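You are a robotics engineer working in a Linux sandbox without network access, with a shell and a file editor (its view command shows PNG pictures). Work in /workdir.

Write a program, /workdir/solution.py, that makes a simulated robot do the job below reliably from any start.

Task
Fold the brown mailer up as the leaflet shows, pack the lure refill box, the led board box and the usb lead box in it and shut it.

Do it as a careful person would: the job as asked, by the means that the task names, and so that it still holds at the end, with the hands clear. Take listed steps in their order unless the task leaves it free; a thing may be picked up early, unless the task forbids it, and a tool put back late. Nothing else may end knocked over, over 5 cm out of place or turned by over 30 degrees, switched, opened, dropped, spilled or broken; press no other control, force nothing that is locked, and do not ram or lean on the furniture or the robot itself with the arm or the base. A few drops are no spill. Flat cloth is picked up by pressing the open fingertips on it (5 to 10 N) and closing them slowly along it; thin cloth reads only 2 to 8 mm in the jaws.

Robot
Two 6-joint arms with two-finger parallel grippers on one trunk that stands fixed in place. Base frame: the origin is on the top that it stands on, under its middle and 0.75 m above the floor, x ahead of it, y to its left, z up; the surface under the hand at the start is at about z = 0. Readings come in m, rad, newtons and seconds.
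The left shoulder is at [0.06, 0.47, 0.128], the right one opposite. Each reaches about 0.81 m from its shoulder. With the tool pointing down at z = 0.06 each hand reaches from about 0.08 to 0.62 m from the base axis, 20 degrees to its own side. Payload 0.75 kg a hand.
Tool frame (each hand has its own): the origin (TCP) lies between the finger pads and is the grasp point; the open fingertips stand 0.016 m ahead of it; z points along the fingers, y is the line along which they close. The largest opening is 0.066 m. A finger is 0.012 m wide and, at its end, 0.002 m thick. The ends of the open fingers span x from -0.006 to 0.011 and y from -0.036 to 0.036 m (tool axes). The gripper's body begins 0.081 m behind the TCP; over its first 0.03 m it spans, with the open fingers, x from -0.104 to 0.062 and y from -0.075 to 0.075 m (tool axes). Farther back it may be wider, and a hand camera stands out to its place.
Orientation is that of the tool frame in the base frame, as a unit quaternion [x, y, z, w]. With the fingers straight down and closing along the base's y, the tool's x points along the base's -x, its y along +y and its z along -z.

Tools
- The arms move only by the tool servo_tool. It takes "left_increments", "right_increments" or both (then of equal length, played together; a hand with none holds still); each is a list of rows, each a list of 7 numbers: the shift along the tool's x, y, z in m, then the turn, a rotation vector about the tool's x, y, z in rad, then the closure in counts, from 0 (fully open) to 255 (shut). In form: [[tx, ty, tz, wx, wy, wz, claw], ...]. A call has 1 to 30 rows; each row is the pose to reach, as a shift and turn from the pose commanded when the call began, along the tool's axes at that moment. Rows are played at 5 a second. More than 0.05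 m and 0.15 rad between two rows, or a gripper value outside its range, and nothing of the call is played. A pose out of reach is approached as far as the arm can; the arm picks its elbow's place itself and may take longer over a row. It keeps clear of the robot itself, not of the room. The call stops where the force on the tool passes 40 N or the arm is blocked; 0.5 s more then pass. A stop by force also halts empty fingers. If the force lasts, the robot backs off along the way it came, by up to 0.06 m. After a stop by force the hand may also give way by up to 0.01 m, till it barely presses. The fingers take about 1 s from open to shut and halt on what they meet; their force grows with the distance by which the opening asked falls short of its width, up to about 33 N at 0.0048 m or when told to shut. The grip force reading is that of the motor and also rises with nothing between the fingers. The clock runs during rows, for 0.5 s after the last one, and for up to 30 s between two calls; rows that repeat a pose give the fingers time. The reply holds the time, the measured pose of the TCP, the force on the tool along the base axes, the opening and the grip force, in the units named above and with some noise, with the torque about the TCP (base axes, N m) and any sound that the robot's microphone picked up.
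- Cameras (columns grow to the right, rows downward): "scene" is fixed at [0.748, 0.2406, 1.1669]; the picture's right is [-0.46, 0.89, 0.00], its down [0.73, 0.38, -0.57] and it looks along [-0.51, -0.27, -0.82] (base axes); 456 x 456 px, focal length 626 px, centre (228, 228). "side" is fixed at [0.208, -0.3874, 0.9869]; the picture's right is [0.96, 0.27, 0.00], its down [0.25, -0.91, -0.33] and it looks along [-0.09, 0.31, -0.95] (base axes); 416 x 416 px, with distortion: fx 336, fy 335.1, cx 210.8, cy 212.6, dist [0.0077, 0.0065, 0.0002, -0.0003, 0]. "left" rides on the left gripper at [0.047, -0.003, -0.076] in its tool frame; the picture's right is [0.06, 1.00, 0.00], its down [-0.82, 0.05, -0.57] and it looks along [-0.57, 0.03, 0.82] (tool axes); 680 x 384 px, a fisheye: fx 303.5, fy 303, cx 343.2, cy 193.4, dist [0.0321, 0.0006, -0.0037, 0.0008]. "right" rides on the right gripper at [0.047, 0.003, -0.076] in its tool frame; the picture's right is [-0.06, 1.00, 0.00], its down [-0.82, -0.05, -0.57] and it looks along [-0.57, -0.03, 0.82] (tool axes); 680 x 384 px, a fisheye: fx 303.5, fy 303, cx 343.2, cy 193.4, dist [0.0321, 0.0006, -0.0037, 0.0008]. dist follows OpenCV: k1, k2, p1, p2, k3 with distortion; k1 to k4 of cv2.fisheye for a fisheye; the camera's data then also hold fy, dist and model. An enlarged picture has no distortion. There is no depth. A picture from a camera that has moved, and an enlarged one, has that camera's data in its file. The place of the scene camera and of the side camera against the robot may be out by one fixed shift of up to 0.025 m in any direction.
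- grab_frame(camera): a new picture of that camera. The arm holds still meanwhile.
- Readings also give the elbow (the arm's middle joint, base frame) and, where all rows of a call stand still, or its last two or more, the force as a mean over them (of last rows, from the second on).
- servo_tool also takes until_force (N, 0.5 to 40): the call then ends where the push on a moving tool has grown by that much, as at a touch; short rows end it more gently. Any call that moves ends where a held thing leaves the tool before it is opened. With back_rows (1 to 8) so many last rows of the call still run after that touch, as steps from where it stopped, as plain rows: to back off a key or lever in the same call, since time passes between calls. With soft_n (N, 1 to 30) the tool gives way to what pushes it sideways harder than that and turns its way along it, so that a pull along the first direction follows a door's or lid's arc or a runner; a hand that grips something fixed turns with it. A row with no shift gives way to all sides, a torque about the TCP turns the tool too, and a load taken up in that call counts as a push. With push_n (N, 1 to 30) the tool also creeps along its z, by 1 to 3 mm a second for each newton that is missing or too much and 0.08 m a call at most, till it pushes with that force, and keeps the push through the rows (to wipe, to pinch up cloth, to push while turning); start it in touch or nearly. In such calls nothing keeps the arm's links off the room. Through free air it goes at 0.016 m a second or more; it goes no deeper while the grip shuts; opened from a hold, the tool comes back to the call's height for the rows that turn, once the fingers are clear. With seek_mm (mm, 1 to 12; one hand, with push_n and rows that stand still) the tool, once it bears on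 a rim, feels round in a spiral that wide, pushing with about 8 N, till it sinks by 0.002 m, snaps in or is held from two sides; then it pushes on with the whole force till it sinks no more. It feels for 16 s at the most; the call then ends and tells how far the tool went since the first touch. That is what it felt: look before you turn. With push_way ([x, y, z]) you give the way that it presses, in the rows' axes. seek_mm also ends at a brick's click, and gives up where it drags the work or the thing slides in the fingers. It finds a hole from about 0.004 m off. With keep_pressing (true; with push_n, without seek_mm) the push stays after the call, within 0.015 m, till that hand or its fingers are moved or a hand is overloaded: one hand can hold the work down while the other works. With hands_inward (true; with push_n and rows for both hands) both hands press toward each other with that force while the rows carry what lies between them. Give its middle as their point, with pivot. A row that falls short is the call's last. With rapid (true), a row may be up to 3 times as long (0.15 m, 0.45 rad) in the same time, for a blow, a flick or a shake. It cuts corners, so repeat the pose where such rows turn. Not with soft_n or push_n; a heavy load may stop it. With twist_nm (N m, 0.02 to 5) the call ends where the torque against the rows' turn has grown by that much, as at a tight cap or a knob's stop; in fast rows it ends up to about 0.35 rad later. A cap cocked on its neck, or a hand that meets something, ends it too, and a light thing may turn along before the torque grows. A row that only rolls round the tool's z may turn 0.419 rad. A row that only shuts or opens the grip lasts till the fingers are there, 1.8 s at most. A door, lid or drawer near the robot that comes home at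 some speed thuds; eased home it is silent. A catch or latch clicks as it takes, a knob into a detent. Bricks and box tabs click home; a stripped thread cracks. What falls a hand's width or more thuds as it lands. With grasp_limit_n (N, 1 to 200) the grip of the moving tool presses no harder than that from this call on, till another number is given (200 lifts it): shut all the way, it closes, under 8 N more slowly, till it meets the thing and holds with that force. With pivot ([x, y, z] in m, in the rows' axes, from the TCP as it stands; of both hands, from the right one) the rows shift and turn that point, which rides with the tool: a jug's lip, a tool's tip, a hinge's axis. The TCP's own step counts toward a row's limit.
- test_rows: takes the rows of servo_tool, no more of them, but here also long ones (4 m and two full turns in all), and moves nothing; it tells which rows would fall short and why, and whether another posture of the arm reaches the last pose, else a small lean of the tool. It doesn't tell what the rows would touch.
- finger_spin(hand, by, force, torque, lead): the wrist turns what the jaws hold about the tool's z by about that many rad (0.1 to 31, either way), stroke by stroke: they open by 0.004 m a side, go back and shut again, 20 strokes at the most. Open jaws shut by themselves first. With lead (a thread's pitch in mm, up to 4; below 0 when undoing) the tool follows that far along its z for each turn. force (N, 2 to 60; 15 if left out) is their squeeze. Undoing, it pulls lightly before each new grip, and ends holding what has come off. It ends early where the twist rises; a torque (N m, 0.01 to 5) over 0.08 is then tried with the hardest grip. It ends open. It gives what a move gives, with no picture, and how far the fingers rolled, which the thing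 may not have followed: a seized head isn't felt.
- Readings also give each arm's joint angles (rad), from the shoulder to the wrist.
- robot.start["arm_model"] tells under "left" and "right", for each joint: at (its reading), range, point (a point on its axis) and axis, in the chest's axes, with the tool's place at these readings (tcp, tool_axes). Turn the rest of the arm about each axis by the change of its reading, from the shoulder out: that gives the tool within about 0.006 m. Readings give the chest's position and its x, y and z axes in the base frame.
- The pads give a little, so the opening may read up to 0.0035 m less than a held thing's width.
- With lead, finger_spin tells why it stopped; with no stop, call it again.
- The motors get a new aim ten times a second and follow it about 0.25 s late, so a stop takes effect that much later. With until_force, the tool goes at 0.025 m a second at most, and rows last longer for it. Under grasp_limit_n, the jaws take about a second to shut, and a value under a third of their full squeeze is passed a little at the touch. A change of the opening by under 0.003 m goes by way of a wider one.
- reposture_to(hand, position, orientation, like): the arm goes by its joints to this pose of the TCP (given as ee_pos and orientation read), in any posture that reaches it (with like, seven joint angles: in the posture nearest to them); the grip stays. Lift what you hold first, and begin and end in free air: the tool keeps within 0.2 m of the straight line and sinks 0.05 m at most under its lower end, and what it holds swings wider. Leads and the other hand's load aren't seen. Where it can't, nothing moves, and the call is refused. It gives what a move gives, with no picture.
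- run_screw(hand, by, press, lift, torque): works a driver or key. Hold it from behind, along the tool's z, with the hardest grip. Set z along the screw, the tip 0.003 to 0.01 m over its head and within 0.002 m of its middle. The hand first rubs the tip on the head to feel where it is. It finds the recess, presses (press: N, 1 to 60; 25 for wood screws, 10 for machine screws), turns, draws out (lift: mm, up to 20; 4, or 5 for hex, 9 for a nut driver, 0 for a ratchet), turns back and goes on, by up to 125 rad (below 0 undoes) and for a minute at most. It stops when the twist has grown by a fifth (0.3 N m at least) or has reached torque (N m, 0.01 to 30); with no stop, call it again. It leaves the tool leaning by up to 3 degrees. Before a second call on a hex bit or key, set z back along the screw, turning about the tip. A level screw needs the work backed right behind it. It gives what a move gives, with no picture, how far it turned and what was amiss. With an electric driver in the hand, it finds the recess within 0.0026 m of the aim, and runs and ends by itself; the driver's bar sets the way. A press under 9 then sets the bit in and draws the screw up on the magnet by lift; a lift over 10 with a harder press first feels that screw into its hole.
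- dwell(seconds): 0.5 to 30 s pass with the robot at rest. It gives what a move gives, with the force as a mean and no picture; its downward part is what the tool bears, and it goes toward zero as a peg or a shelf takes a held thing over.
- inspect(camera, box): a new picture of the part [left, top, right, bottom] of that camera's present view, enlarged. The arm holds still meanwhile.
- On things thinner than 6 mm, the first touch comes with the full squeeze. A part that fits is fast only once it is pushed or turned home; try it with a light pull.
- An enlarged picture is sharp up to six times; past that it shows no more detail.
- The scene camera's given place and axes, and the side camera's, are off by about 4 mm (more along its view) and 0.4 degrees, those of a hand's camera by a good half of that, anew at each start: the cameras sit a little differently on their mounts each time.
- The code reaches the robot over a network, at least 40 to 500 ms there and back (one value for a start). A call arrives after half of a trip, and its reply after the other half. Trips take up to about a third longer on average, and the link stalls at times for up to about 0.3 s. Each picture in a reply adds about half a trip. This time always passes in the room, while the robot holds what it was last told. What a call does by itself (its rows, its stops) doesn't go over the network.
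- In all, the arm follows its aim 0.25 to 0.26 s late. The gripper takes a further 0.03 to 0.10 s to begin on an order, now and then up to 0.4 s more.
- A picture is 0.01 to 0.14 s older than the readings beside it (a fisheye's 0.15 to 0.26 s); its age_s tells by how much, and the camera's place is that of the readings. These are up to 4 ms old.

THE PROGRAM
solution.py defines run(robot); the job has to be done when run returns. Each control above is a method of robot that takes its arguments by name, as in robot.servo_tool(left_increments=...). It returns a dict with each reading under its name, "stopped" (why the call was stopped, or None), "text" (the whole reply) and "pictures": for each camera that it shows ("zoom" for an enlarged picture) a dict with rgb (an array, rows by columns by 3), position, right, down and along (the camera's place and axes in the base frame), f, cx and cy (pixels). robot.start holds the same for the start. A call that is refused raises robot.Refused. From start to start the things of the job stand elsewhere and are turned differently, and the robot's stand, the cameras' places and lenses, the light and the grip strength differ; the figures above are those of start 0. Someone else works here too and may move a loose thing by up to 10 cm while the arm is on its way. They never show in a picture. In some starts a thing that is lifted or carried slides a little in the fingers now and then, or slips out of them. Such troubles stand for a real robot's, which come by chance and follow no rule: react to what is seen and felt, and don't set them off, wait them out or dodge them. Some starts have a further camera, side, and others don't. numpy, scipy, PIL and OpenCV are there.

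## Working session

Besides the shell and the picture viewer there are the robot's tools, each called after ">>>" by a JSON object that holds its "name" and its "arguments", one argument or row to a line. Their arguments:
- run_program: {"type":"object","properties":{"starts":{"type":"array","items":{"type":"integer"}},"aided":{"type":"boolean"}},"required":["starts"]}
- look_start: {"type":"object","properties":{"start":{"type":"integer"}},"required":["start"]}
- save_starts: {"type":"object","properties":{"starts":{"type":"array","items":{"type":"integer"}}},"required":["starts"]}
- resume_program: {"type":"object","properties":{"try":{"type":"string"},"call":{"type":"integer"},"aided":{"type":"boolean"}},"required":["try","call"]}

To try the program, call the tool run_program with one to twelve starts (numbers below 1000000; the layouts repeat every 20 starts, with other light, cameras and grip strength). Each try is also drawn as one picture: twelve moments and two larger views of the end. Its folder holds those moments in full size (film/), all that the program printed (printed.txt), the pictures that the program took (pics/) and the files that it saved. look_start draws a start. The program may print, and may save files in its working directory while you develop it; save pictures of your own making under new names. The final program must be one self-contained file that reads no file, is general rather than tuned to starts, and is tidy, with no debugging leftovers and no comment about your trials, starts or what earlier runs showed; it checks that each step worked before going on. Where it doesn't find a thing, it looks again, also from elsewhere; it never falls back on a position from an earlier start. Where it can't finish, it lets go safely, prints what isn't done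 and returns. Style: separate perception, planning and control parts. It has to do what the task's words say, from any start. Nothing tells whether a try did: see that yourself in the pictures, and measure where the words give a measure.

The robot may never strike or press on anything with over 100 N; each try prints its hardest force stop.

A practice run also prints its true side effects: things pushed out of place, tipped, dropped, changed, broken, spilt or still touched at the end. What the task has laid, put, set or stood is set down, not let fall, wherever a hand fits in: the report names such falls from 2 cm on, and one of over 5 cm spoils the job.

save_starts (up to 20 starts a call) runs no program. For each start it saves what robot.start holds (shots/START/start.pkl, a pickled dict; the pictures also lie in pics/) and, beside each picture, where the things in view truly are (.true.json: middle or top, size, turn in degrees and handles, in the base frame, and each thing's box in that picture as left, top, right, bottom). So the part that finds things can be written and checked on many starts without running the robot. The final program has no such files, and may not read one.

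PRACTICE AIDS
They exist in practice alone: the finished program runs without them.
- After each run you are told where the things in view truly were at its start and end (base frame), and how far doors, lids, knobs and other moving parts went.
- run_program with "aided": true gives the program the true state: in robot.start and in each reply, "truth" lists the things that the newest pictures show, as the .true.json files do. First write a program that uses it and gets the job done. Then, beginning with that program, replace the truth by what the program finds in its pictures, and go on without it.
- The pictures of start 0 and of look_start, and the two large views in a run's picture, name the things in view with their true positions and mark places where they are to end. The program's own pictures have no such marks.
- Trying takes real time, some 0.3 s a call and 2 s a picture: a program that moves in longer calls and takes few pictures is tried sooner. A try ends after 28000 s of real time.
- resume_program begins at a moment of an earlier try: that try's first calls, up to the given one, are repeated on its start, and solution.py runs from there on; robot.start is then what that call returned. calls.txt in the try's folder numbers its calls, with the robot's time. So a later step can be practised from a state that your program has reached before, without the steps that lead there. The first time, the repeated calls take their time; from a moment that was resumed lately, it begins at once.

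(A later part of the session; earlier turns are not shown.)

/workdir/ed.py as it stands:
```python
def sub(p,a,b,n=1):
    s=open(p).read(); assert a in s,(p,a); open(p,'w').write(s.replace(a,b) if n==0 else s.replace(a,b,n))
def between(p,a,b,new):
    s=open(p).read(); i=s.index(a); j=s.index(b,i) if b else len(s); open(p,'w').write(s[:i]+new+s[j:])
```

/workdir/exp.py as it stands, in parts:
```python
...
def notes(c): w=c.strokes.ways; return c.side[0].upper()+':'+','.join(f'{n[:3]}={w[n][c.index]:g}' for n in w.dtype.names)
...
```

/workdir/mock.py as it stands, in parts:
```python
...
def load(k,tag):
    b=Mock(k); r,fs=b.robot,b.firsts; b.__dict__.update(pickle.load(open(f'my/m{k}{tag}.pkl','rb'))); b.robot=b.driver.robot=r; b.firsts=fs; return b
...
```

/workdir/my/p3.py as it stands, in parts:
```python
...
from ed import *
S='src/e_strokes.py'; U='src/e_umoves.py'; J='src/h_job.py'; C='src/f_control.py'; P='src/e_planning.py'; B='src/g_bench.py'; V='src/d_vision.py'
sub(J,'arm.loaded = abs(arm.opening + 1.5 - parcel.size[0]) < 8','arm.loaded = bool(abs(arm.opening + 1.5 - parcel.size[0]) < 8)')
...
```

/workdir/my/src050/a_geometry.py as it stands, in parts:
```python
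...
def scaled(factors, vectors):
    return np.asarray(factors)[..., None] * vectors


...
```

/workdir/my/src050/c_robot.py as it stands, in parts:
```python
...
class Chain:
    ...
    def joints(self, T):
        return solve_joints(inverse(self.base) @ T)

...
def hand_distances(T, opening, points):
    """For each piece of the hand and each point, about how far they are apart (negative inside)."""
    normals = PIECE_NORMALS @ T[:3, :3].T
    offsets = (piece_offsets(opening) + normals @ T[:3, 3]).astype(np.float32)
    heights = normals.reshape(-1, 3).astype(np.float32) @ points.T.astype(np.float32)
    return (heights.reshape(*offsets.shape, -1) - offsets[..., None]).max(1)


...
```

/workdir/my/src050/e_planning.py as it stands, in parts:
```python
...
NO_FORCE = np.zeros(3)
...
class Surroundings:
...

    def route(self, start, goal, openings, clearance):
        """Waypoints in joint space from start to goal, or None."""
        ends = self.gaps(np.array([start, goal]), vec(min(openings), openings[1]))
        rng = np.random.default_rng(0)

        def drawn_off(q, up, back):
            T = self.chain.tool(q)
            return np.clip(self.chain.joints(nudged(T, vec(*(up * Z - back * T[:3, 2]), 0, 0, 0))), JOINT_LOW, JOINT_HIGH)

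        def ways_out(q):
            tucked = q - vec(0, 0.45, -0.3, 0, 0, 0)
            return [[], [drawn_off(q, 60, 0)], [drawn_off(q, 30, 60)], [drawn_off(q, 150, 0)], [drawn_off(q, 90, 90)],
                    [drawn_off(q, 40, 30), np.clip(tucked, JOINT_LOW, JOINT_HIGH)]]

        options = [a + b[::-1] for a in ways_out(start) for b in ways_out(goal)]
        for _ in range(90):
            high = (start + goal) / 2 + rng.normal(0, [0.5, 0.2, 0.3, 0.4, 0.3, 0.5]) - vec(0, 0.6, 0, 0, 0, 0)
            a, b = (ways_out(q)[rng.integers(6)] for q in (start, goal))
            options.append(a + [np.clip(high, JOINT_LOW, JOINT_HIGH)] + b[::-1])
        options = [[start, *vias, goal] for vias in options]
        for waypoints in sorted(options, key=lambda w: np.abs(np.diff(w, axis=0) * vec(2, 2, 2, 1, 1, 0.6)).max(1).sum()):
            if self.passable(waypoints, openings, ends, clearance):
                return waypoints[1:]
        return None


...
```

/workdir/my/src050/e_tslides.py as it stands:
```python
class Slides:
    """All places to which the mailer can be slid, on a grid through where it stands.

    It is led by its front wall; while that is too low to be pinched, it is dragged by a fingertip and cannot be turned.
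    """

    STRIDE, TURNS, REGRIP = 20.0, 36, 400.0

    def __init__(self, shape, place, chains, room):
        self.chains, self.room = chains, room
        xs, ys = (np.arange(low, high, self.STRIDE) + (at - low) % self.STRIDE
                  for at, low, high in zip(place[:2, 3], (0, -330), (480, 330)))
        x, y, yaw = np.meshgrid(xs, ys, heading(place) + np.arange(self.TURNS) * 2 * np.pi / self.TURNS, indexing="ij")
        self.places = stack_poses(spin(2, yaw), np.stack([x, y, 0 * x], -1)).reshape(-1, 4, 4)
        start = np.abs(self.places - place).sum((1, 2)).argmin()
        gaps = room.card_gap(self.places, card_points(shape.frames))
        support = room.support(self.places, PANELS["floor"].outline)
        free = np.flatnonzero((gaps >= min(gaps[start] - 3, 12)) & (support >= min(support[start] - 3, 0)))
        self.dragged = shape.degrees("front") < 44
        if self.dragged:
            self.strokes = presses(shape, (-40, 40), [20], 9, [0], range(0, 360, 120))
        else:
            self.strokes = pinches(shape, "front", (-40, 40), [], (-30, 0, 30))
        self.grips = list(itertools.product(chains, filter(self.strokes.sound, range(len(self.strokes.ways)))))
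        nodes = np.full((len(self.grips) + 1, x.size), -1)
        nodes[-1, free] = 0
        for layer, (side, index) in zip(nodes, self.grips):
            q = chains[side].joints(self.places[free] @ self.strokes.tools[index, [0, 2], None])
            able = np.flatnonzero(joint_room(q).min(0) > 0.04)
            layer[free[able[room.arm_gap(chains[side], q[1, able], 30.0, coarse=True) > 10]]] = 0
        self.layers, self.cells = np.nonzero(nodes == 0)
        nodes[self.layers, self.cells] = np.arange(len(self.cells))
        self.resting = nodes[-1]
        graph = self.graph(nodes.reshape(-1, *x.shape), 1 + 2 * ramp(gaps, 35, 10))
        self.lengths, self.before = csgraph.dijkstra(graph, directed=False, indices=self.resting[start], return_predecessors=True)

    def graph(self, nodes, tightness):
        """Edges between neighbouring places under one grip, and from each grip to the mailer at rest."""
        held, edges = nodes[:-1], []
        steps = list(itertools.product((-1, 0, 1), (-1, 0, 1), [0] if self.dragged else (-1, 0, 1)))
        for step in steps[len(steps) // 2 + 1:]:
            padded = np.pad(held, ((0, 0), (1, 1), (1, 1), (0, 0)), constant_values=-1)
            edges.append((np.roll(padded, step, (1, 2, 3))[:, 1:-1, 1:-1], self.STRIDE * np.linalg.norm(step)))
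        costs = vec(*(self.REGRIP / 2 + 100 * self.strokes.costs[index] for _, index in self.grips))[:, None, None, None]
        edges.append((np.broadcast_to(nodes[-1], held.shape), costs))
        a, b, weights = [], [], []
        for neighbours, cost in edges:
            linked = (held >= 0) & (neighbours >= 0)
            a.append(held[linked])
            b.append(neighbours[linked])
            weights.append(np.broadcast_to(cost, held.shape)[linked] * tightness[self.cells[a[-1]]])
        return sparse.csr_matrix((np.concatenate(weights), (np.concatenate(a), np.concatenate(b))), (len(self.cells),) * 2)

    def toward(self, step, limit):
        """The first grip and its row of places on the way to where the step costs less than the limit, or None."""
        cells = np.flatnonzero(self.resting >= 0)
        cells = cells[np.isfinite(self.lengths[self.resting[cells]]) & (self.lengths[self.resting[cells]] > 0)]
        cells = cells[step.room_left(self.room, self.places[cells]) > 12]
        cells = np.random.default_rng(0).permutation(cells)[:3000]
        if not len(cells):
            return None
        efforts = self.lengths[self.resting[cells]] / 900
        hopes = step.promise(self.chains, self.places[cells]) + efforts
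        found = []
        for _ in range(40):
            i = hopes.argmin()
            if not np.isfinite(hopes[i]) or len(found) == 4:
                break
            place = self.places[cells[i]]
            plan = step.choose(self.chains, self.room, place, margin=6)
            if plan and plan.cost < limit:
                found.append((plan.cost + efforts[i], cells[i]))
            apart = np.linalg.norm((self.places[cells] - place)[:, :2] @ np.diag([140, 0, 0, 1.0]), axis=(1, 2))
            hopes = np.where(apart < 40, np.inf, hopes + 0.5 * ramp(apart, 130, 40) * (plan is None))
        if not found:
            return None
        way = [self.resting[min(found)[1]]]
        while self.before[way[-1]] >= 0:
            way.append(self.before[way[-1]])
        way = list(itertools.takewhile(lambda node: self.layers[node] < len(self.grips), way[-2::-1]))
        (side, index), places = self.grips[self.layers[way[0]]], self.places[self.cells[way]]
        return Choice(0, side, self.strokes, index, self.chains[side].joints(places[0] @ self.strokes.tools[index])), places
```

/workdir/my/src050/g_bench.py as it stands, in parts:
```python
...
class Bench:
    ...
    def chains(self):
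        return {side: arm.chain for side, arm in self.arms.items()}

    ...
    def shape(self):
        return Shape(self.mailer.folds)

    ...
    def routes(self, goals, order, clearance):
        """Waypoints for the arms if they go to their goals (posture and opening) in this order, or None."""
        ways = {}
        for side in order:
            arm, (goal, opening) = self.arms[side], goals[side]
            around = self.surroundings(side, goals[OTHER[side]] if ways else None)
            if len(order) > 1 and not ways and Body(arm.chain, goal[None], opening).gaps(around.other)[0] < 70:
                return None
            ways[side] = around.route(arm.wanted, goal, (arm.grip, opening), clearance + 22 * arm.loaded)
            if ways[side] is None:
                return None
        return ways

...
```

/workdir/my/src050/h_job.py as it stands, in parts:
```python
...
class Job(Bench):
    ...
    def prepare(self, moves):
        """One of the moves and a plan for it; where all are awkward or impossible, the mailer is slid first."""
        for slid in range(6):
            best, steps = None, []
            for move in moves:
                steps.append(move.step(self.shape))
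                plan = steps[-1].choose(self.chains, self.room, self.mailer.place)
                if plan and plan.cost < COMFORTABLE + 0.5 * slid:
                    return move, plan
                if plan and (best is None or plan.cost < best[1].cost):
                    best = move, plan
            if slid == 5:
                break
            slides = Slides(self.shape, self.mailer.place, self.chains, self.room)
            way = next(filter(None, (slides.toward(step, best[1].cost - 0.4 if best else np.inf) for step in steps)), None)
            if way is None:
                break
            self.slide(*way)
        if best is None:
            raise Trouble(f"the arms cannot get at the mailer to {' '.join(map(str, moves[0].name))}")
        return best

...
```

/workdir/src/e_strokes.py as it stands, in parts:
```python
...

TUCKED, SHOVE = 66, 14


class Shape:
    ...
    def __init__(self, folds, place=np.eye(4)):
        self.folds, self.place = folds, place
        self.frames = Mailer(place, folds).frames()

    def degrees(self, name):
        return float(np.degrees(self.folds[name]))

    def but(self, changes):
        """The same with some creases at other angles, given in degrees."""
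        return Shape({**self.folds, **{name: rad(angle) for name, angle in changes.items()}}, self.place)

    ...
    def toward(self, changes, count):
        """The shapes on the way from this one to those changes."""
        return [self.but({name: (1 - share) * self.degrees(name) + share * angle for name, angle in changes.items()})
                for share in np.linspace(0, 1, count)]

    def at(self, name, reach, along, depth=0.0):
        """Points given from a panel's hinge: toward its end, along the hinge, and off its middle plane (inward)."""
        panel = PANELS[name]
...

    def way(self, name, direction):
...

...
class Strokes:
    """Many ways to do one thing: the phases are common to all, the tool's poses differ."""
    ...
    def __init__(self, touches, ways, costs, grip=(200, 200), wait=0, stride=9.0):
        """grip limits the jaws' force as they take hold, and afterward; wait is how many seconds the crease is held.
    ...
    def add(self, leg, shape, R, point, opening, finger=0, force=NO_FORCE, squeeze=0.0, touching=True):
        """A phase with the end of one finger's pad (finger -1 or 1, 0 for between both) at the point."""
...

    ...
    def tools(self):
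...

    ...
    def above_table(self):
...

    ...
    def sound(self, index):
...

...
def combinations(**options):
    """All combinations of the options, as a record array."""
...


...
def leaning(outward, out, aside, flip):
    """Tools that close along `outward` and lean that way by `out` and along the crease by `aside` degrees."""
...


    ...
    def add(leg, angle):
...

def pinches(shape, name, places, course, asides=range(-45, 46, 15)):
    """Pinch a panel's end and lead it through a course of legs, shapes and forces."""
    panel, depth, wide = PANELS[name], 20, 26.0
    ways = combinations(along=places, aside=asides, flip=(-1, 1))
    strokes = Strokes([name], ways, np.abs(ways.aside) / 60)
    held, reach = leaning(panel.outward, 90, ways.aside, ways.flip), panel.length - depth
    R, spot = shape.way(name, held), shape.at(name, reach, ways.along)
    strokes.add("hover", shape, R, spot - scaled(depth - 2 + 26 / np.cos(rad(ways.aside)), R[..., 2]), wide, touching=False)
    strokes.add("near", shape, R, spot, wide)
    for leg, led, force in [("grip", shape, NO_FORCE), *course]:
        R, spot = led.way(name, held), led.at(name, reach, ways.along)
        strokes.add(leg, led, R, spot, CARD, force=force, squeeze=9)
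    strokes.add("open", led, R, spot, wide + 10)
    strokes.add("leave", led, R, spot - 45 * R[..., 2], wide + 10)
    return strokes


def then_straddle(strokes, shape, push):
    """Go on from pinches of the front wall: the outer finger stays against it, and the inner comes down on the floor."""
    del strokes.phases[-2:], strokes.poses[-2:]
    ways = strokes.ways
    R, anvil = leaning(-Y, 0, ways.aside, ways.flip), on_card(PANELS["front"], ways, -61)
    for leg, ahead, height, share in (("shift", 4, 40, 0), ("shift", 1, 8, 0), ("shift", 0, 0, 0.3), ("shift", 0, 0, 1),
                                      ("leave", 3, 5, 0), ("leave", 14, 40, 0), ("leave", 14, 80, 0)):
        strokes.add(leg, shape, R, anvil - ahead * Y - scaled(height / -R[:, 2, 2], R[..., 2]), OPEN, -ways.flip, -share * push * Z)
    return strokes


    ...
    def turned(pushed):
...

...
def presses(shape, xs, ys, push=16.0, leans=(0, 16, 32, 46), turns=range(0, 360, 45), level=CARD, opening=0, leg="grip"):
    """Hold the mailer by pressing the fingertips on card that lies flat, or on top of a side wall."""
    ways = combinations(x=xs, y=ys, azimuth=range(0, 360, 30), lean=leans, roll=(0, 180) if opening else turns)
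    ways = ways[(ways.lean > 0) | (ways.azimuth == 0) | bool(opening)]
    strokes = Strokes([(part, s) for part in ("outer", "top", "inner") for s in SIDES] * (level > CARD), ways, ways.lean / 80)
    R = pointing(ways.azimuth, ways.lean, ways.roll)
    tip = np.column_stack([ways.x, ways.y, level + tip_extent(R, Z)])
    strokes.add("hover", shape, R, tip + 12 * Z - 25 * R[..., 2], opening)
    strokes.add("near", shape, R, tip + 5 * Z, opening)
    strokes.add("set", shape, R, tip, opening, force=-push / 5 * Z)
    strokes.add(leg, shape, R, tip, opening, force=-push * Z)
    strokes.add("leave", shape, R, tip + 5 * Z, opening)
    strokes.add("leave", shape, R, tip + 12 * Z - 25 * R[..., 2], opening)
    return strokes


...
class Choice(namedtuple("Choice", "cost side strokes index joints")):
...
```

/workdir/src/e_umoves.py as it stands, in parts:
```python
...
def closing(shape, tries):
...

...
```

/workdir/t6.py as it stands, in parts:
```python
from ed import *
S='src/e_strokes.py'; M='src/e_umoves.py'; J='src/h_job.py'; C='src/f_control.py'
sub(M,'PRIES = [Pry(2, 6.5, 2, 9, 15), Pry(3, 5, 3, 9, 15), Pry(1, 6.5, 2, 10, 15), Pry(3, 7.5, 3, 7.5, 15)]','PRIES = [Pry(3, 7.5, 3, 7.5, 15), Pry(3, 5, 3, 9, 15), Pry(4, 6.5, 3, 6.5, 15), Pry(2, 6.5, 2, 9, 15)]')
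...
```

```bash
cd /workdir; python3 - <<'E'
from ed import *
p='src/e_strokes.py'
between(p,'def pinches(','def then_straddle(','''def pinches(shape, name, places, course, asides=range(-45, 46, 15), thickness=CARD):
    """Pinch a panel's end and lead it through a course of legs, shapes and forces."""
    panel, depth, wide = PANELS[name], 20, thickness + 23
    ways = combinations(along=places, aside=asides, flip=(-1, 1))
    strokes = Strokes([name] if thickness == CARD else [(part, name[1]) for part in SIDE_WALL], ways, np.abs(ways.aside) / 60)
    held, grasp = leaning(panel.outward, 90, ways.aside, ways.flip), (name, panel.length - depth, ways.along, (thickness - CARD) / 2)
    R, spot = shape.way(name, held), shape.at(*grasp)
    strokes.add("hover", shape, R, spot - scaled(depth - 2 + 26 / np.cos(rad(ways.aside)), R[..., 2]), wide, touching=False)
    strokes.add("near", shape, R, spot, wide)
    for leg, led, force in [("grip", shape, NO_FORCE), *course]:
        R, spot = led.way(name, held), led.at(*grasp)
        strokes.add(leg, led, R, spot, thickness, force=force, squeeze=9)
    strokes.add("open", led, R, spot, wide + 10)
    strokes.add("leave", led, R, spot - 45 * R[..., 2], wide + 10)
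    return strokes


''')
sub(p,'for part in ("outer", "top", "inner") for s in SIDES]','for part in SIDE_WALL for s in SIDES]')
sub(p,'TUCKED, SHOVE = 66, 14\n','TUCKED, SHOVE = 66, 14\nSIDE_WALL = ("outer", "top", "inner")\n')
p='src/e_tslides.py'
sub(p,'''    It is led by its front wall; while that is too low to be pinched, it is dragged by a fingertip and cannot be turned.
''','''    It is led by its front wall, or by a side wall once the tuck flap hangs over the front one.
    While the front wall is too low to be pinched, the mailer is dragged by a fingertip and cannot be turned.
''')
sub(p,'def __init__(self, shape, place, chains, room):\n        self.chains, self.room = chains, room','def __init__(self, shape, place, chains, room, rng):\n        self.chains, self.room, self.rng = chains, room, rng')
between(p,'        if self.dragged:\n','        nodes = np.full','''        self.grips = [(side, strokes, index) for strokes in self.handles(shape) for index in range(len(strokes.ways))
                      if strokes.sound(index) for side in chains]
''')
sub(p,'''(side, index) in zip(nodes, self.grips):
            q = chains[side].joints(self.places[free] @ self.strokes.tools''','''(side, strokes, index) in zip(nodes, self.grips):
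            q = chains[side].joints(self.places[free] @ strokes.tools''')
sub(p,'''    def graph(self''','''    def handles(self, shape):
        if self.dragged:
            return [presses(shape, (-40, 40), [20], 9, [0], range(0, 360, 120))]
        if shape.degrees("tuck") < 25:
            return [pinches(shape, "front", (-40, 40), [], (-30, 0, 30))]
        return [pinches(shape, ("outer", s), [34 * s], [], range(-45, 46, 15), INNER_X - TOP_X + CARD) for s in SIDES]

    def graph(self''')
sub(p,'''vec(*(self.REGRIP / 2 + 100 * self.strokes.costs[index] for _, index in self.grips))[:, None, None, None]
        edges.append((np.broadcast_to(nodes[-1], held.shape), costs))''','''vec(*(self.REGRIP / 2 + 100 * strokes.costs[index] + 30 * self.rng.random() for _, strokes, index in self.grips))
        edges.append((np.broadcast_to(nodes[-1], held.shape), costs[:, None, None, None]))''')
sub(p,'np.random.default_rng(0).permutation(cells)','self.rng.permutation(cells)')
sub(p,'''        (side, index), places = self.grips[self.layers[way[0]]], self.places[self.cells[way]]
        return Choice(0, side, self.strokes, index, self.chains[side].joints(places[0] @ self.strokes.tools[index])), places''','''        (side, strokes, index), places = self.grips[self.layers[way[0]]], self.places[self.cells[way]]
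        return Choice(0, side, strokes, index, self.chains[side].joints(places[0] @ strokes.tools[index])), places''')
p='src/h_job.py'
sub(p,'self.chains, self.room)\n            way','self.chains, self.room, self.rng)\n            way')
p='src/e_planning.py'
sub(p,'def route(self, start, goal, openings, clearance):','def route(self, start, goal, openings, clearance, rng):')
sub(p,'        rng = np.random.default_rng(0)\n\n        def drawn_off','\n        def drawn_off')
sub(p,'''                    [drawn_off(q, 40, 30), np.clip(tucked, JOINT_LOW, JOINT_HIGH)]]

        options = [a + b[::-1] for a in ways_out(start) for b in ways_out(goal)]''','''                    [drawn_off(q, 0, 110)], [drawn_off(q, 40, 30), np.clip(tucked, JOINT_LOW, JOINT_HIGH)]]

        exits = ways_out(start), ways_out(goal)
        options = [a + b[::-1] for a, b in itertools.product(*exits)]''')
sub(p,'a, b = (ways_out(q)[rng.integers(6)] for q in (start, goal))','a, b = (ways[rng.integers(len(ways))] for ways in exits)')
sub('src/g_bench.py','clearance + 22 * arm.loaded)','clearance + 22 * arm.loaded, self.rng)')
E
cat > my/fm.py <<'E'
import sys; sys.path.insert(0,'/workdir')
from exp import *
P=builtins.print
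b,_=pickle.load(open('runs/051_start8/st/495.pkl','rb'))
for lid,tk in ((0,30),(0,45),(12,70),(25,60),(50,68)):
    sh=b.shape.but({'lid':lid,'tuck':tk}); t=time.time(); S=Slides(sh,b.mailer.place,b.chains,b.room,b.rng)
    P(lid,tk,[st.ways[i].tolist() for s,st,i in S.grips if s=='left'],np.isfinite(S.lengths[S.resting[S.resting>=0]]).sum(),time.time()-t)
    w=S.toward(closing(sh,0),9); P(w and (notes(w[0]),xyt(w[1][-1])))
E
timeout 300 python3 my/fm.py; sed -n '/^def measure/,/^def relocate/p;/^class Sight/,/^def /p' src/d_vision.py; grep -n "^def \|^class " src/d_vision.py
```

```text
0 30 [] 1 1.1768627166748047
None
0 45 [] 1 0.20889711380004883
None
12 70 [] 1 0.21043777465820312
None
25 60 [] 1 0.2124936580657959
None
50 68 [] 1 0.20027613639831543
None
class Sight(namedtuple("Sight", "mailer share doubts")):
    def doubtful(self, creases):
        return [name for name in creases if self.doubts[name] > 9]


def measure(views, expected, before, firm=()):
def measure(views, expected, before, firm=()):
    """Fit the mailer's place and folds to the views; it is as expected, as it was before, or somewhere between.

    A crease whose panels are not met is tried at other angles, unless it is one of the firm ones.
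    The doubts tell by how many degrees each may be off.
    """
    angles, earlier = (vec(*(mailer.folds[name] for name in CREASES)) for mailer in (expected, before))
    back = inverse(expected.place) @ before.place
    change = np.concatenate([back[:2, 3], [heading(back)], earlier - angles, np.zeros(2 * len(views))])
    swung = CARRIES[1:, 1:].T @ np.abs(earlier - angles) > 0.3
    loose = 0.003 + 0.02 * np.minimum(10 * np.abs(angles), 1 + np.abs(angles)) + 0.03 * swung
    spread = np.concatenate([[5, 5, 0.03], loose, np.full(2 * len(views), 0.002)])
    spread += np.minimum(0.3 * np.abs(change), 3 * spread + 0.2)
    cameras, cuts = [view.pose for view in views], [3, 3 + len(CREASES)]
    free = np.array([name not in firm for name in CREASES])
    spread[cuts[0]:cuts[1]][~free], change[cuts[0]:cuts[1]][~free] = 0.001, 0

    def unpack(x):
        shift, bends, pans = np.split(x, cuts)
        return (expected.moved(expected.place @ planar(*shift)).folded(dict(zip(CREASES, np.maximum(angles + bends, -0.9)))),
                [camera @ pose(turn([*pan, 0])) for camera, pan in zip(cameras, pans.reshape(-1, 2))])

    def missed(fit):
        return (fit.met < 0.45 * fit.due - 4)[1:] & free

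    def tried_elsewhere(fit, crease):
        carried, axis = CARRIES[1 + crease], np.eye(len(spread))[3 + crease]
        now = angles[crease] + fit.x[3 + crease]
        turns = rad(np.arange(-42, 43, 7)) if carried.sum() > 3 else rad(np.arange(-35, 130, 15)) - now
        trials = [fit_outline(views, lambda y: unpack(fit.x + y * axis), np.ones(1), (14, 7, 3), vec(angle)) for angle in turns]
        best = max(trials, key=lambda trial: (trial.met - 0.3 * trial.due) @ carried)
        wider = np.maximum(spread, 0.5 * axis)
        found = fit_outline(views, unpack, wider, (9, 5, 3, 2.5), fit.x + best.x * axis)
        shown = found.met @ carried > max(0.5 * found.due @ carried, fit.met @ carried + 4)
        return (found, wider) if shown and found.merit > fit.merit + 3 else (fit, spread)

    starts = [share * change for share in (0, 0.4, 1)[:3 if change.any() else 1]]
    fit = fit_best(views, unpack, spread, starts, 18, lambda fit: fit.share > 0.75 and not missed(fit).any())
    for crease, carried in enumerate(CARRIES[1:] if fit.share > 0.4 else ()):
        if missed(fit)[crease] or free[crease] and fit.met @ carried < 0.5 * fit.due @ carried - 8:
            fit, spread = tried_elsewhere(fit, crease)
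    deviations = np.degrees(np.sqrt(np.split(np.diag(fit.covariance), cuts)[1]))
    mailer, cameras = unpack(fit.x)
    for view, camera in zip(views, cameras):
        view.pose = camera
    mailer = mailer.folded({name: 0.0 for name in CREASES if abs(mailer.folds[name]) < rad(2.5)})
    return Sight(mailer, fit.share, dict(zip(CREASES, np.where(missed(fit), 90, 3 * deviations))))


# ---- Calibration of arms and cameras against the flat blank ----

Sighting = namedtuple("Sighting", "source read_q read_pose relative weights")
TIP_CORNERS = np.array([(7.6, -33.3, TIP), (7.6, 33.3, TIP)])
FIXED_SPREAD = vec(12, 12, 12, .006, .006, .006)
SIGHTING_NOISE = vec(.4, .4, .4, .0012, .0012, .0012)


def find_tips(view, mount):
    """The pixels of the far corners of the open fingertips in a hand camera's view."""
    found = []
    for expected, inward in zip(view.project(TIP_CORNERS, mount), (1, -1)):
        window = expected + np.stack(np.meshgrid(*[np.arange(-22, 22, 0.25)] * 2), -1)
        grey = view.sample(view.rgb.mean(2), window)
        finger = np.percentile(grey, 6)
        level = min((finger + np.percentile(grey, 65)) / 2, 1.5 * finger + 15)
        _, regions = cv2.connectedComponents((grey < level).astype(np.uint8))
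        dark = window[regions == np.bincount(regions[grey <= finger]).argmax()]
        found.append(dark[np.argsort(dark @ vec(inward, -1))[-6:]].mean(0))
    return np.array(found)


class Calibration:
    """The errors of both arms and of the fixed cameras, as far as the sightings tell them."""

    SPREADS = {"left": Chain.SPREAD, "right": Chain.SPREAD, "scene": FIXED_SPREAD, "side": FIXED_SPREAD}

    def __init__(self):
        self.errors = {source: 0 * spread for source, spread in self.SPREADS.items()}
        self.sightings = []
        self.lenses, self.tips = {}, {side: [] for side in SHOULDERS}

    def camera(self, shot, errors=None):
        errors = (errors or self.errors)[shot.source]
        if shot.source in SHOULDERS:
            return Chain(shot.source, errors).camera(shot.read_q, shot.read_pose)
        return nudged(shot.read_pose, errors)

    def count(self, source):
        return sum(sighting.source == source for sighting in self.sightings)

    def sight(self, view, blank):
        """Fit one view of the flat blank and keep what it tells; gives the fit."""
        guess, rough = self.camera(view), self.count(view.source) < 3
        spread = vec(10, 10, 10, .07, .07, .07) * (1 if rough else 0.5)
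        if view.source in SHOULDERS:
            reach, mount = 30, inverse(Chain(view.source).tool(view.read_q)) @ view.read_pose
            self.lenses[view.source] = view, mount
            self.tips[view.source].append(find_tips(view, mount))
        else:
            reach, spread = 16, vec(12, 12, 12, .012, .012, .012)

        def unpack(x):
            return blank, [nudged(guess, x)]

        fit = fit_best([view], unpack, spread, likely_starts([view], unpack, spread, 200 if rough else 40, reach), reach)
        if fit.share > 0.7 and fit.met.sum() > 50:
            weights = np.linalg.cholesky(np.linalg.inv(fit.covariance + np.diag(SIGHTING_NOISE ** 2))).T
            self.sightings.append(Sighting(view.source, view.read_q, view.read_pose, inverse(blank.place) @ view.pose, weights))
        return fit

    def solve(self, blank):
        """Adjust all errors and the blank's place to the sightings; gives the blank."""
        spread = np.concatenate([*self.SPREADS.values(), [20, 20, 0.05]])
        cuts = np.cumsum([len(s) for s in self.SPREADS.values()])

        def unpack(z):
            *errors, (x, y, yaw) = np.split(z * spread, cuts)
            return dict(zip(self.SPREADS, errors)), nudged(blank.place, vec(x, y, 0, 0, 0, yaw))

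        def misses(z):
            errors, place = unpack(z)
            blanks = [s.weights @ difference(self.camera(s, errors), place @ s.relative) for s in self.sightings]
            tips = [2 * (view.project(TIP_CORNERS, nudged(mount, errors[side][12:])) - np.median(self.tips[side], 0)).ravel()
                    for side, (view, mount) in self.lenses.items()]
            return np.concatenate([z, *blanks, *tips])

        start = np.concatenate([*self.errors.values(), np.zeros(3)]) / spread
        self.errors, place = unpack(optimize.least_squares(misses, start, loss="soft_l1", f_scale=3, max_nfev=8).x)
        return blank.moved(place)


# ---- The things on the table, found by pairs of spots that differ in a known way ----

Pattern = namedtuple("Pattern", "layer high low facing", defaults=(Z,))
Parcel = namedtuple("Parcel", "name size tint")
Found = namedtuple("Found", "score place")

BOARD_SIZE, LEAFLET_SIZE, LEAFLET_RUN = vec(130, 280, 12), vec(420, 193, 265), 134.0
PARCELS = [Parcel("lure refill box", vec(46, 75, 16), vec(-0.25, 0.97)),
           Parcel("led board box", vec(50, 70, 16), vec(-0.65, -0.76)),
           Parcel("usb lead box", vec(42, 80, 17), vec(-0.99, 0.12))]


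def contrast(view, pattern, places):
    """For each place, from -1 to 1, how much the pattern's high spots exceed its low spots in the view."""
    layer = np.where(view.usable > 0, pattern.layer(view), np.nan).astype(np.float32)
    spots, scores = np.vstack([pattern.high, pattern.low]).astype(np.float32), []
    for part in np.array_split(places.astype(np.float32), len(places) // 2000 + 1):
        points = (part[:, :3, :3].reshape(-1, 3) @ spots.T).reshape(len(part), 3, -1).swapaxes(1, 2) + part[:, None, :3, 3]
        high, low = np.split(view.sample(layer, view.project(points), np.nan), 2, 1)
        scores.append(np.nansum(np.clip((high - low) / 0.22, -1, 1) - 0.4, 1) / (0.6 * len(pattern.high)))
    faced = np.sum(places[:, :3, :3] @ pattern.facing * unit(view.pose[:3, 3] - places[:, :3, 3]), 1) > 0.15
    return np.maximum(np.concatenate(scores), 0) * faced


def place_grid(xs, ys, degrees):
    x, y, yaw = (grid.ravel() for grid in np.meshgrid(xs, ys, rad(degrees)))
    return stack_poses(spin(2, yaw), np.column_stack([x, y, 0 * x]))


def best_place(views, pattern_for, places, stride, swivel):
    """The place, among these and near the best of them, at which the views show the pattern best."""
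    patterns, rng = [pattern_for(view) for view in views], np.random.default_rng(0)
    for kept, share in ((40, 0.5), (12, 0.3), (8, 0.15), (8, 0)):
        scores = sum(contrast(view, pattern, places) for view, pattern in zip(views, patterns) if len(pattern.high))
        best = np.argsort(-scores)[:kept]
        if not share:
            steps = np.array([difference(places[best[0]], place) for place in places[best]])
            alike = np.linalg.norm(steps * vec(1, 1, 1, 0, 0, 100), axis=1) < 3 * stride
            return Found(scores[best[0]], nudged(places[best[0]], np.median(steps[alike], 0)))
        x, y, yaw = rng.normal(0, share, (3, 40, 1)) * (np.arange(40) > 0)[:, None]
        places = (places[best] @ stack_poses(spin(2, yaw * rad(swivel)), stride * np.stack([x, y, 0 * x], -1))).reshape(-1, 4, 4)


def rim_spots(half, gap, height, count):
    """Spots that lie so far outside a rectangle (inside if negative), so many to a side."""
    shares = (np.arange(count) + 0.5) / count * 2 - 1
    return np.array([(*spot, height) for s in (-1, 1) for share in shares
                     for spot in ((s * (half[0] + gap), share * half[1]), (share * half[0], s * (half[1] + gap)))])


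def beyond_blank(xy):
    return np.min([panel.beyond(xy) for panel in PANELS.values()], 0)


def find_blank(views):
    outside = EDGES.point + 16 * EDGES.outward
    rim = np.flatnonzero(beyond_blank(outside[:, :2]) > 12)[::7]
    pattern = Pattern(lambda view: view.brown, (EDGES.point - 14 * EDGES.outward)[rim], outside[rim])
    places = place_grid(np.arange(-100, 500, 22), np.arange(-400, 401, 22), np.arange(0, 360, 7.5))
    return best_place(views, lambda view: pattern, places, 22, 7.5)


def relocate(views, mailer):
7:class View:
80:def make_edges(spacing=5.0):
104:def first_hit(frames, eye, targets):
120:def outline_in(view, frames):
148:def find_steps(view, outline, reach):
169:class Fit(namedtuple("Fit", "x covariance met due")):
181:def fit_outline(views, unpack, spread, reaches, start):
223:def agreement(views, mailer, cameras, blur):
236:def fit_best(views, unpack, spread, starts, reach, enough=lambda fit: fit.share > 0.85):
249:def likely_starts(views, unpack, spread, count, reach):
256:class Sight(namedtuple("Sight", "mailer share doubts")):
261:def measure(views, expected, before, firm=()):
318:def find_tips(view, mount):
332:class Calibration:
404:def contrast(view, pattern, places):
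416:def place_grid(xs, ys, degrees):
421:def best_place(views, pattern_for, places, stride, swivel):
435:def rim_spots(half, gap, height, count):
442:def beyond_blank(xy):
446:def find_blank(views):
454:def relocate(views, mailer):
470:def find_board(views, blank):
482:def find_leaflet(views, blank):
498:def find_parcel(views, parcel, near, reach, support):
```

```bash
cd /workdir; python3 - <<'E'
from ed import *
p='src/e_strokes.py'
sub(p,'SIDE_WALL = ("outer", "top", "inner")','SIDE_WALL = ("outer", "top", "inner", "front ear", "back ear")')
E
timeout 300 python3 my/fm.py; sed -n 120,222p src/d_vision.py
```

```text
0 30 [] 1 1.2144653797149658
None
0 45 [] 1 0.2309556007385254
None
12 70 [] 1 0.24682140350341797
None
25 60 [] 1 0.27703046798706055
None
50 68 [] 1 0.19557666778564453
None
def outline_in(view, frames):
    """The edge points that should show in this view: against the surroundings (bare) or against other card.

    Gives their panels, their places in the blank, their pixels, the outward normals in the picture,
    and weights that tell how surely each would be seen.
    """
    T = np.array([frames[name] for name in NAMES])
    R, eye = T[EDGES.panel, :3, :3], view.pose[:3, 3]
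    points = np.einsum("nij,nj->ni", R, EDGES.point) + T[EDGES.panel, :3, 3]
    outward, normal = np.einsum("nij,nj->ni", R, EDGES.outward), R[:, :, 2]
    tangent = np.cross(outward, normal)
    away = unit(np.cross(tangent, points - eye))
    away *= np.sign(np.sum(away * outward, 1))[:, None]
    rim = np.sign(np.sum(away * normal, 1))[:, None] * CARD / 2
    points = points + rim * normal
    own, beside, beyond = first_hit(frames, eye, np.vstack([points + gap * away for gap in (-5, 0.8, 4)]))[0].reshape(3, -1)
    faces = scaled(np.sign(np.sum((eye - T[:, :3, 3]) * T[:, :3, 2], 1)), T[:, :3, 2])
    bare = (beside < 0) & (beyond < 0)
    shaded = (own == EDGES.panel) & (beyond >= 0) & (np.sum(faces[own] * faces[beyond], 1) < 0.8)
    pixels = view.project(points)
    along = view.project(points + tangent) - pixels
    weight = np.where(bare, 1, np.where(EDGES.crease, 0.15, 0.5)) * np.clip(np.linalg.norm(along, axis=1), 0.2, 1.5)
    across = unit(np.column_stack([along[:, 1], -along[:, 0]]))
    across *= np.sign(np.sum(across * (view.project(points + away) - pixels), 1))[:, None]
    keep = (bare | shaded) & (view.sample(view.usable, pixels[None])[0] > 0)
    return Outline(*(part[keep] for part in (EDGES.panel, EDGES.point + rim * Z, pixels, across, bare, weight)))


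def find_steps(view, outline, reach):
    """Along each normal, the offset and height of the likeliest step: off the card, or to card of another shade."""
    offsets = np.arange(-reach - 3, reach + 3.1, 0.5)
    line = outline.pixels[:, None] + offsets[:, None] * outline.across[:, None]
    brown, light = (ndimage.gaussian_filter1d(view.sample(layer, line, np.nan), 2.0, axis=1, order=1) * 6.5
                    for layer in (view.brown, view.light))
    step = np.where(outline.bare[:, None], -brown, 0.7 * np.abs(light) - np.abs(brown))
    clear = ndimage.minimum_filter1d(view.sample(view.usable, line), 9, axis=1) > 0
    step = np.where(clear & np.isfinite(step), step, 0)[:, 5:-5]
    offsets = offsets[5:-5]
    peak = np.zeros_like(step, bool)
    peak[:, 1:-1] = (step[:, 1:-1] >= step[:, :-2]) & (step[:, 1:-1] > step[:, 2:])
    peak[:, 1:-1] &= (step[:, :-2] > 0) & (step[:, 2:] > 0)
    best = np.argmax(np.where(peak, np.minimum(step, 0.25), 0) * np.exp(-0.5 * (offsets / reach) ** 2), 1)
    best = np.clip(best, 1, len(offsets) - 2)
    rows = np.arange(len(best))
    before, at, after = step[rows, best - 1], step[rows, best], step[rows, best + 1]
    fine = 0.25 * (before - after) / np.minimum(before - 2 * at + after, -1e-9)
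    return offsets[best] + np.clip(fine, -0.25, 0.25), np.where(peak[rows, best], at, 0)


class Fit(namedtuple("Fit", "x covariance met due")):
    """Parameters and their covariance; for each panel, how much of its edges was met and how much was due."""

    @property
    def share(self):
        return self.met.sum() / max(self.due.sum(), 1)

    @property
    def merit(self):
        return self.met.sum() - 0.5 * self.due.sum()


def fit_outline(views, unpack, spread, reaches, start):
    """Find the parameters for which the mailer's edges lie on those in the views.

    unpack turns parameters into a Mailer and one camera pose per view; spread is their prior deviation from zero.
    """
    x = start.copy()

    def misses(params):
        mailer, cameras = unpack(params)
        T = np.array(list(mailer.frames().values()))
        return np.concatenate([
            np.sum((view.project(np.einsum("nij,nj->ni", T[seen.panel, :3, :3], seen.flat) + T[seen.panel, :3, 3], camera)
                    - seen.pixels) * seen.across, 1) / (slack * np.where(seen.bare, 1, 1.8))
            for view, camera, seen, slack in zip(views, cameras, matches, slacks)])

    for reach in reaches:
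        mailer, cameras = unpack(x)
        frames, matches, due = mailer.frames(), [], []
        for view, camera in zip(views, cameras):
            view.pose = camera
            outline = outline_in(view, frames)
            offset, height = find_steps(view, outline, reach) if len(outline.panel) else (np.zeros(0),) * 2
            seen = outline._replace(pixels=outline.pixels + offset[:, None] * outline.across)
            matches.append(Outline(*(part[height > 0.06] for part in seen)))
            due.append(outline)
        slacks = [max(1, 0.7 * view.focal[0] / np.linalg.norm(view.pose[:3, 3] - mailer.place[:3, 3])) for view in views]
        miss = misses(x)
        J = np.column_stack([(misses(x + d) - miss) / 1e-3 for d in np.diag(1e-3 * spread)])
        step = np.zeros(len(x))
        for scale in np.geomspace(reach, max(reach / 4, 0.8), 5):
            weight = 1 / (1 + ((miss + J @ step) / scale) ** 2) ** 2 / max(reach / 3, 1.0) ** 2
            information = J.T @ (weight[:, None] * J) + np.eye(len(x))
            step = -np.linalg.solve(information, J.T @ (weight * miss) + x / spread)
        x = x + step * spread

    def tally(outlines, counted):
        panels, weights = np.hstack([(outline.panel, outline.weight) for outline in outlines])
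        return np.bincount(panels.astype(int), weights * counted, len(NAMES))

    return Fit(x, np.linalg.inv(information) * np.outer(spread, spread), tally(matches, np.abs(miss + J @ step) < 1.5), tally(due, 1))
```

```bash
cd /workdir; cat > my/fm2.py <<'E'
import sys; sys.path.insert(0,'/workdir')
from exp import *
P=builtins.print
b,_=pickle.load(open('runs/051_start8/st/495.pkl','rb'))
sh=b.shape; P(PANELS['outer',1].axis)
for al in (34,42,-34):
  st=pinches(sh,("outer",1),[al],[],range(-45,46,30),9.7)
  for i in range(len(st.ways)):
    pts,pn=sh.cloud; out=set()
    for tool,ph in zip(st.tools[i],st.phases):
        g=hand_distances(tool,ph.opening,pts)
        if ph.touching: g[:len(FINGERS),st.touches[pn]]=np.inf
        out|={(ph.leg,NAMES[k]) for k in pn[(g<st.MARGINS[:,None]).any(0)]}
    P(st.ways[i],st.tools[i,2,:3,3].round(),st.tools[i,2,:3,2].round(1),st.above_table[i],str(sorted(out,key=str))[:150])
E
python3 my/fm2.py | head -16
```

```text
[ 0. -1.  0.]
(34, -45, -1) [ 90. -21.  55.] [-0.  -0.7 -0.7] True [('grip', 'lid'), ('grip', 'tuck'), ('grip', ('wing', 1)), ('hover', 'lid'), ('hover', 'tuck'), ('hover', ('wing', 1)), ('leave', 'lid'), ('leave', 't
(34, -45, 1) [ 90. -24.  57.] [-0.  -0.7 -0.7] True [('grip', 'back'), ('grip', 'lid'), ('grip', 'tuck'), ('grip', ('back ear', 1)), ('grip', ('inner', 1)), ('grip', ('outer', 1)), ('grip', ('top', 1)),
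(34, -15, -1) [ 90. -28.  60.] [-0.  -0.3 -1. ] True [('grip', 'lid'), ('grip', 'tuck'), ('grip', ('wing', 1)), ('hover', 'lid'), ('hover', 'tuck'), ('hover', ('wing', 1)), ('leave', 'lid'), ('leave', 't
(34, -15, 1) [ 90. -32.  61.] [-0.  -0.3 -1. ] True [('grip', 'lid'), ('grip', 'tuck'), ('grip', ('wing', 1)), ('hover', 'lid'), ('hover', 'tuck'), ('hover', ('wing', 1)), ('leave', 'lid'), ('leave', 't
(34, 15, -1) [ 90. -36.  61.] [-0.   0.3 -1. ] True [('grip', 'front'), ('grip', 'lid'), ('grip', 'tuck'), ('grip', ('wing', 1)), ('hover', 'tuck'), ('leave', 'tuck'), ('near', 'front'), ('near', 'lid')
(34, 15, 1) [ 90. -40.  60.] [-0.   0.3 -1. ] True [('grip', 'front'), ('grip', ('wing', 1)), ('near', 'front'), ('near', ('wing', 1)), ('open', 'front'), ('open', ('wing', 1))]
(34, 45, -1) [ 90. -44.  57.] [-0.   0.7 -0.7] True [('grip', 'front'), ('near', 'front'), ('open', 'front')]
(34, 45, 1) [ 90. -47.  55.] [-0.   0.7 -0.7] True [('grip', 'front'), ('near', 'front'), ('open', 'front')]
(42, -45, -1) [ 90. -29.  55.] [-0.  -0.7 -0.7] True [('grip', 'lid'), ('grip', 'tuck'), ('grip', ('wing', 1)), ('hover', 'lid'), ('hover', 'tuck'), ('hover', ('wing', 1)), ('leave', 'lid'), ('leave', 't
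(42, -45, 1) [ 90. -32.  57.] [-0.  -0.7 -0.7] True [('grip', 'back'), ('grip', 'lid'), ('grip', 'tuck'), ('grip', ('back ear', 1)), ('grip', ('inner', 1)), ('grip', ('outer', 1)), ('grip', ('top', 1)),
(42, -15, -1) [ 90. -36.  60.] [-0.  -0.3 -1. ] True [('grip', 'lid'), ('grip', 'tuck'), ('grip', ('wing', 1)), ('hover', 'lid'), ('hover', 'tuck'), ('hover', ('wing', 1)), ('leave', 'lid'), ('leave', 't
(42, -15, 1) [ 90. -40.  61.] [-0.  -0.3 -1. ] True [('grip', 'lid'), ('grip', 'tuck'), ('grip', ('wing', 1)), ('hover', 'lid'), ('hover', 'tuck'), ('hover', ('wing', 1)), ('leave', 'lid'), ('leave', 't
(42, 15, -1) [ 90. -44.  61.] [-0.   0.3 -1. ] True [('grip', 'front'), ('grip', 'tuck'), ('hover', 'tuck'), ('leave', 'tuck'), ('near', 'front'), ('near', 'tuck'), ('open', 'front'), ('open', 'tuck')]
(42, 15, 1) [ 90. -48.  60.] [-0.   0.3 -1. ] True [('grip', 'front'), ('grip', ('wing', 1)), ('near', 'front'), ('near', ('wing', 1)), ('open', 'front'), ('open', ('wing', 1))]
(42, 45, -1) [ 90. -52.  57.] [-0.   0.7 -0.7] True [('grip', 'front'), ('near', 'front'), ('open', 'front')]
```

```bash
cd /workdir; python3 - <<'E'
from ed import *
sub('src/e_tslides.py','[34 * s], [], range(-45, 46, 15),','[18 * s], [], s * vec(28, 38, 48),')
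E
timeout 300 python3 my/fm.py; grep -h "NO sh" runs/05[01]_start[348]/out.txt -A1 | grep -v "^--" | cut -c1-90 | paste -sd' ' | sed 's/  \[[0-9]*\] NO/\nNO/g' | cut -c1-150 | awk '{$1=$1};1' | sort | awk 'NR%2==0' | cut -c1-130
```

```text
0 30 [] 1 1.1341586112976074
None
0 45 [] 1 0.17990350723266602
None
12 70 [] 1 0.20383739471435547
None
25 60 [] 1 0.1806797981262207
None
50 68 [] 1 0.18211674690246582
None
NO sh0.08 mv [-3.4 0.8 -1.3] BAD L=13/1 TF=77/85 LLW=134/96 L~90 TF~90 LLW~90 RLW anchor 429 left [ 0.88 1.54 -13.88]
NO sh0.11 mv [-1. 1.9 -4.3] BAD TF=91/45 LLW=134/96 L~90 TF~90 LLW~90 RLW~90 anchor 399 right [ 0.4 -2.33 -12.69]
NO sh0.20 mv [ 0.2 5.5 -2.2] BAD FW=33/0 FW~4 TF~90 LFE~90 LOW~90 LIW~90 RBE~90 RL [17] seen sh0.96 mv [ 4.9 33.8 -2.5] FW~1
NO sh0.33 mv [ 3.1 13.4 -5.7] BAD FW=93/86 LFE=96/9 FW~90 LFE~90 LBE~90 LLW~90 LOW [208] seen sh0.87 mv [ 7.3 19.1 -7.7] LFE~3
NO sh0.43 mv [-0.1 0.6 0.1] L~90
NO sh0.49 mv [-0.2 -4.3 -1.9] BAD RFE=0/-12 [139] glance sh0.90 mv [ 2.2 -3.8 0. ]
NO sh0.53 mv [ 0.7 0.8 -0.7] TF~90 [490] seen sh0.79 mv [ 2.3 -1.5 -0.3] TF~1
NO sh0.57 mv [-0.9 2. 0.4]
NO sh0.62 mv [-1.1 0.2 0. ] LLW~90 [453] glance sh0.75 mv [-1. 0.3 0.1]
NO sh0.64 mv [ 1.1 -2. 0.1] [255] glance sh0.78 mv [ 1.3 -1.4 0.1]
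NO sh0.64 mv [-0.3 -3.8 0.2] [156] glance sh0.87 mv [-0.7 0.4 0. ]
NO sh0.65 mv [ 4.4 -0.1 0.2] [48] glance sh0.92 mv [-0.1 -0.8 -0. ]
NO sh0.65 mv [-2.9 3. 0. ] FW~0 [429] seen sh0.83 mv [-3.7 -0.2 -0.3] FW~0
NO sh0.66 mv [-0.6 1.9 -0.8]
NO sh0.66 mv [-2.6 -1.8 1. ] RLW~2 [460] seen sh0.85 mv [-1.9 -4. 0.8] RLW~1
NO sh0.67 mv [ 2.8 -4.2 0.1] BAD FW=80/75 [218] glance sh0.90 mv [-0. 0.3 -0.1]
NO sh0.67 mv [-0.2 -0.6 1.1] BAD L=-5/0 [388] glance sh0.74 mv [-1.4 0.5 0.1] BAD L=-6/0
NO sh0.67 mv [-2.6 -0.6 0.2] BAD L=-4/0 FW~0 [398] seen sh0.79 mv [-1.8 0.7 0.1] BAD L=-5/0 FW~0
NO sh0.68 mv [ 1. -12.9 0. ] BAD L=-13/91 TF=96/88 L~90 TF~90 LLW~90 RLW~90 [510] seen sh0.85 mv [ 0.8 -8.8 -0.2] L~0
NO sh0.69 mv [ 1.9 1.3 -0. ] BAD LBE=0/-22 RFE=5/-12 [100] glance sh0.86 mv [ 1.8 1.4 -0. ] BAD RFE=5/-12
NO sh0.69 mv [-0. 2.3 -0.6] [411] glance sh0.74 mv [-0.9 2.8 -0.4]
NO sh0.70 mv [-1.5 -0.5 0. ] BAD RFE=0/-8 [88] glance sh0.89 mv [-1. -1. -0.1] BAD RFE=0/-8
```

```bash
cd /workdir; sed -i 's/for al in (34,42,-34)/for al in (18,26)/; s/range(-45,46,30)/(28,38,48)/' my/fm2.py; python3 my/fm2.py | head -16; sed -n '/^class Mailer/,$p' src/b_mailer.py; sed -n '/^FINGERS\|^def hand_dist/,+8p' src/c_robot.py
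```

```text
[ 0. -1.  0.]
(18, 28, -1) [ 90. -24.  60.] [-0.   0.5 -0.9] True [('grip', 'tuck'), ('near', 'tuck'), ('open', 'tuck')]
(18, 28, 1) [ 90. -27.  58.] [-0.   0.5 -0.9] True [('grip', ('wing', 1)), ('near', ('wing', 1)), ('open', ('wing', 1))]
(18, 38, -1) [ 90. -27.  58.] [-0.   0.6 -0.8] True [('grip', 'front'), ('near', 'front'), ('open', 'front')]
(18, 38, 1) [ 90. -29.  56.] [-0.   0.6 -0.8] True [('grip', 'front'), ('near', 'front'), ('open', 'front')]
(18, 48, -1) [ 90. -29.  57.] [-0.   0.7 -0.7] True [('grip', 'front'), ('near', 'front'), ('open', 'front')]
(18, 48, 1) [ 90. -31.  54.] [-0.   0.7 -0.7] True [('grip', 'front'), ('near', 'front'), ('open', 'front')]
(26, 28, -1) [ 90. -32.  60.] [-0.   0.5 -0.9] True [('grip', 'front'), ('grip', 'tuck'), ('near', 'front'), ('near', 'tuck'), ('open', 'front'), ('open', 'tuck')]
(26, 28, 1) [ 90. -35.  58.] [-0.   0.5 -0.9] True [('grip', 'front'), ('grip', ('wing', 1)), ('near', 'front'), ('near', ('wing', 1)), ('open', 'front'), ('open', ('wing', 1))]
(26, 38, -1) [ 90. -35.  58.] [-0.   0.6 -0.8] True [('grip', 'front'), ('near', 'front'), ('open', 'front')]
(26, 38, 1) [ 90. -37.  56.] [-0.   0.6 -0.8] True [('grip', 'front'), ('near', 'front'), ('open', 'front')]
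(26, 48, -1) [ 90. -37.  57.] [-0.   0.7 -0.7] True [('grip', 'front'), ('near', 'front'), ('open', 'front')]
(26, 48, 1) [ 90. -39.  54.] [-0.   0.7 -0.7] True [('grip', 'front'), ('near', 'front'), ('open', 'front')]
class Mailer:
    """Where the mailer stands and how far each crease is folded.

    While its back wall is only a little up, it may have tipped over onto that wall; folds["tipped"] tells so.
    """

    def __init__(self, place, folds=None):
        self.place = place
        self.folds = dict(folds or dict.fromkeys(CREASES, 0.0))

    def folded(self, changes):
        return Mailer(self.place, {**self.folds, **changes})

    def moved(self, place):
        return Mailer(place, self.folds)

    def offset(self, other):
        """About how far the other stands from this one, at the floor's corners."""
        step = difference(self.place, other.place)
        return np.linalg.norm(step[:3]) + 100 * np.linalg.norm(step[3:])

    def frames(self):
        """For each panel, the motion from the flat blank to where it is now."""
        frames = {"floor": self.place}
        if self.folds.get("tipped"):
            frames["floor"] = self.place @ about(PANELS["back"].hinge, PANELS["back"].axis, -self.folds["back"])
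        for name in CREASES:
            panel = PANELS[name]
            frames[name] = frames[panel.parent] @ about(panel.hinge, panel.axis, self.folds[name])
        return frames
FINGERS = [Frustum(*[(x0, x1, *sorted((0, s * y)), depth) for x0, x1, y, depth in ends])
           for s in (-1, 1) for ends in (((-4.3, 7.7, 2.3, 0), (-28, 30, 25, 60)), ((-28, 30, 25, 60), (-26, 26, 36, 97)))]
FINGER_SIDES = vec(-1, -1, 1, 1)
PALM = [Frustum((-24, 24, -75, 75, 95), (-28, 28, -60, 60, 140)),
        Frustum((-30, 30, -38, 38, 140), (-30, 30, -38, 38, 215)),
        Frustum((28, 64, -18, 18, 78), (20, 64, -18, 18, 125)),
        Frustum((-108, -55, -25, 25, 102), (-116, -28, -25, 25, 160))]
PIECES = FINGERS + PALM
PIECE_SLIDES = np.concatenate([FINGER_SIDES / 2, np.zeros(len(PALM))])[:, None] * Y
def hand_distances(T, opening, points):
    """For each piece of the hand and each point, about how far they are apart (negative inside)."""
    normals = PIECE_NORMALS @ T[:3, :3].T
    offsets = (piece_offsets(opening) + normals @ T[:3, 3]).astype(np.float32)
    heights = normals.reshape(-1, 3).astype(np.float32) @ points.T.astype(np.float32)
    return (heights.reshape(*offsets.shape, -1) - offsets[..., None]).max(1)


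class Body:
```

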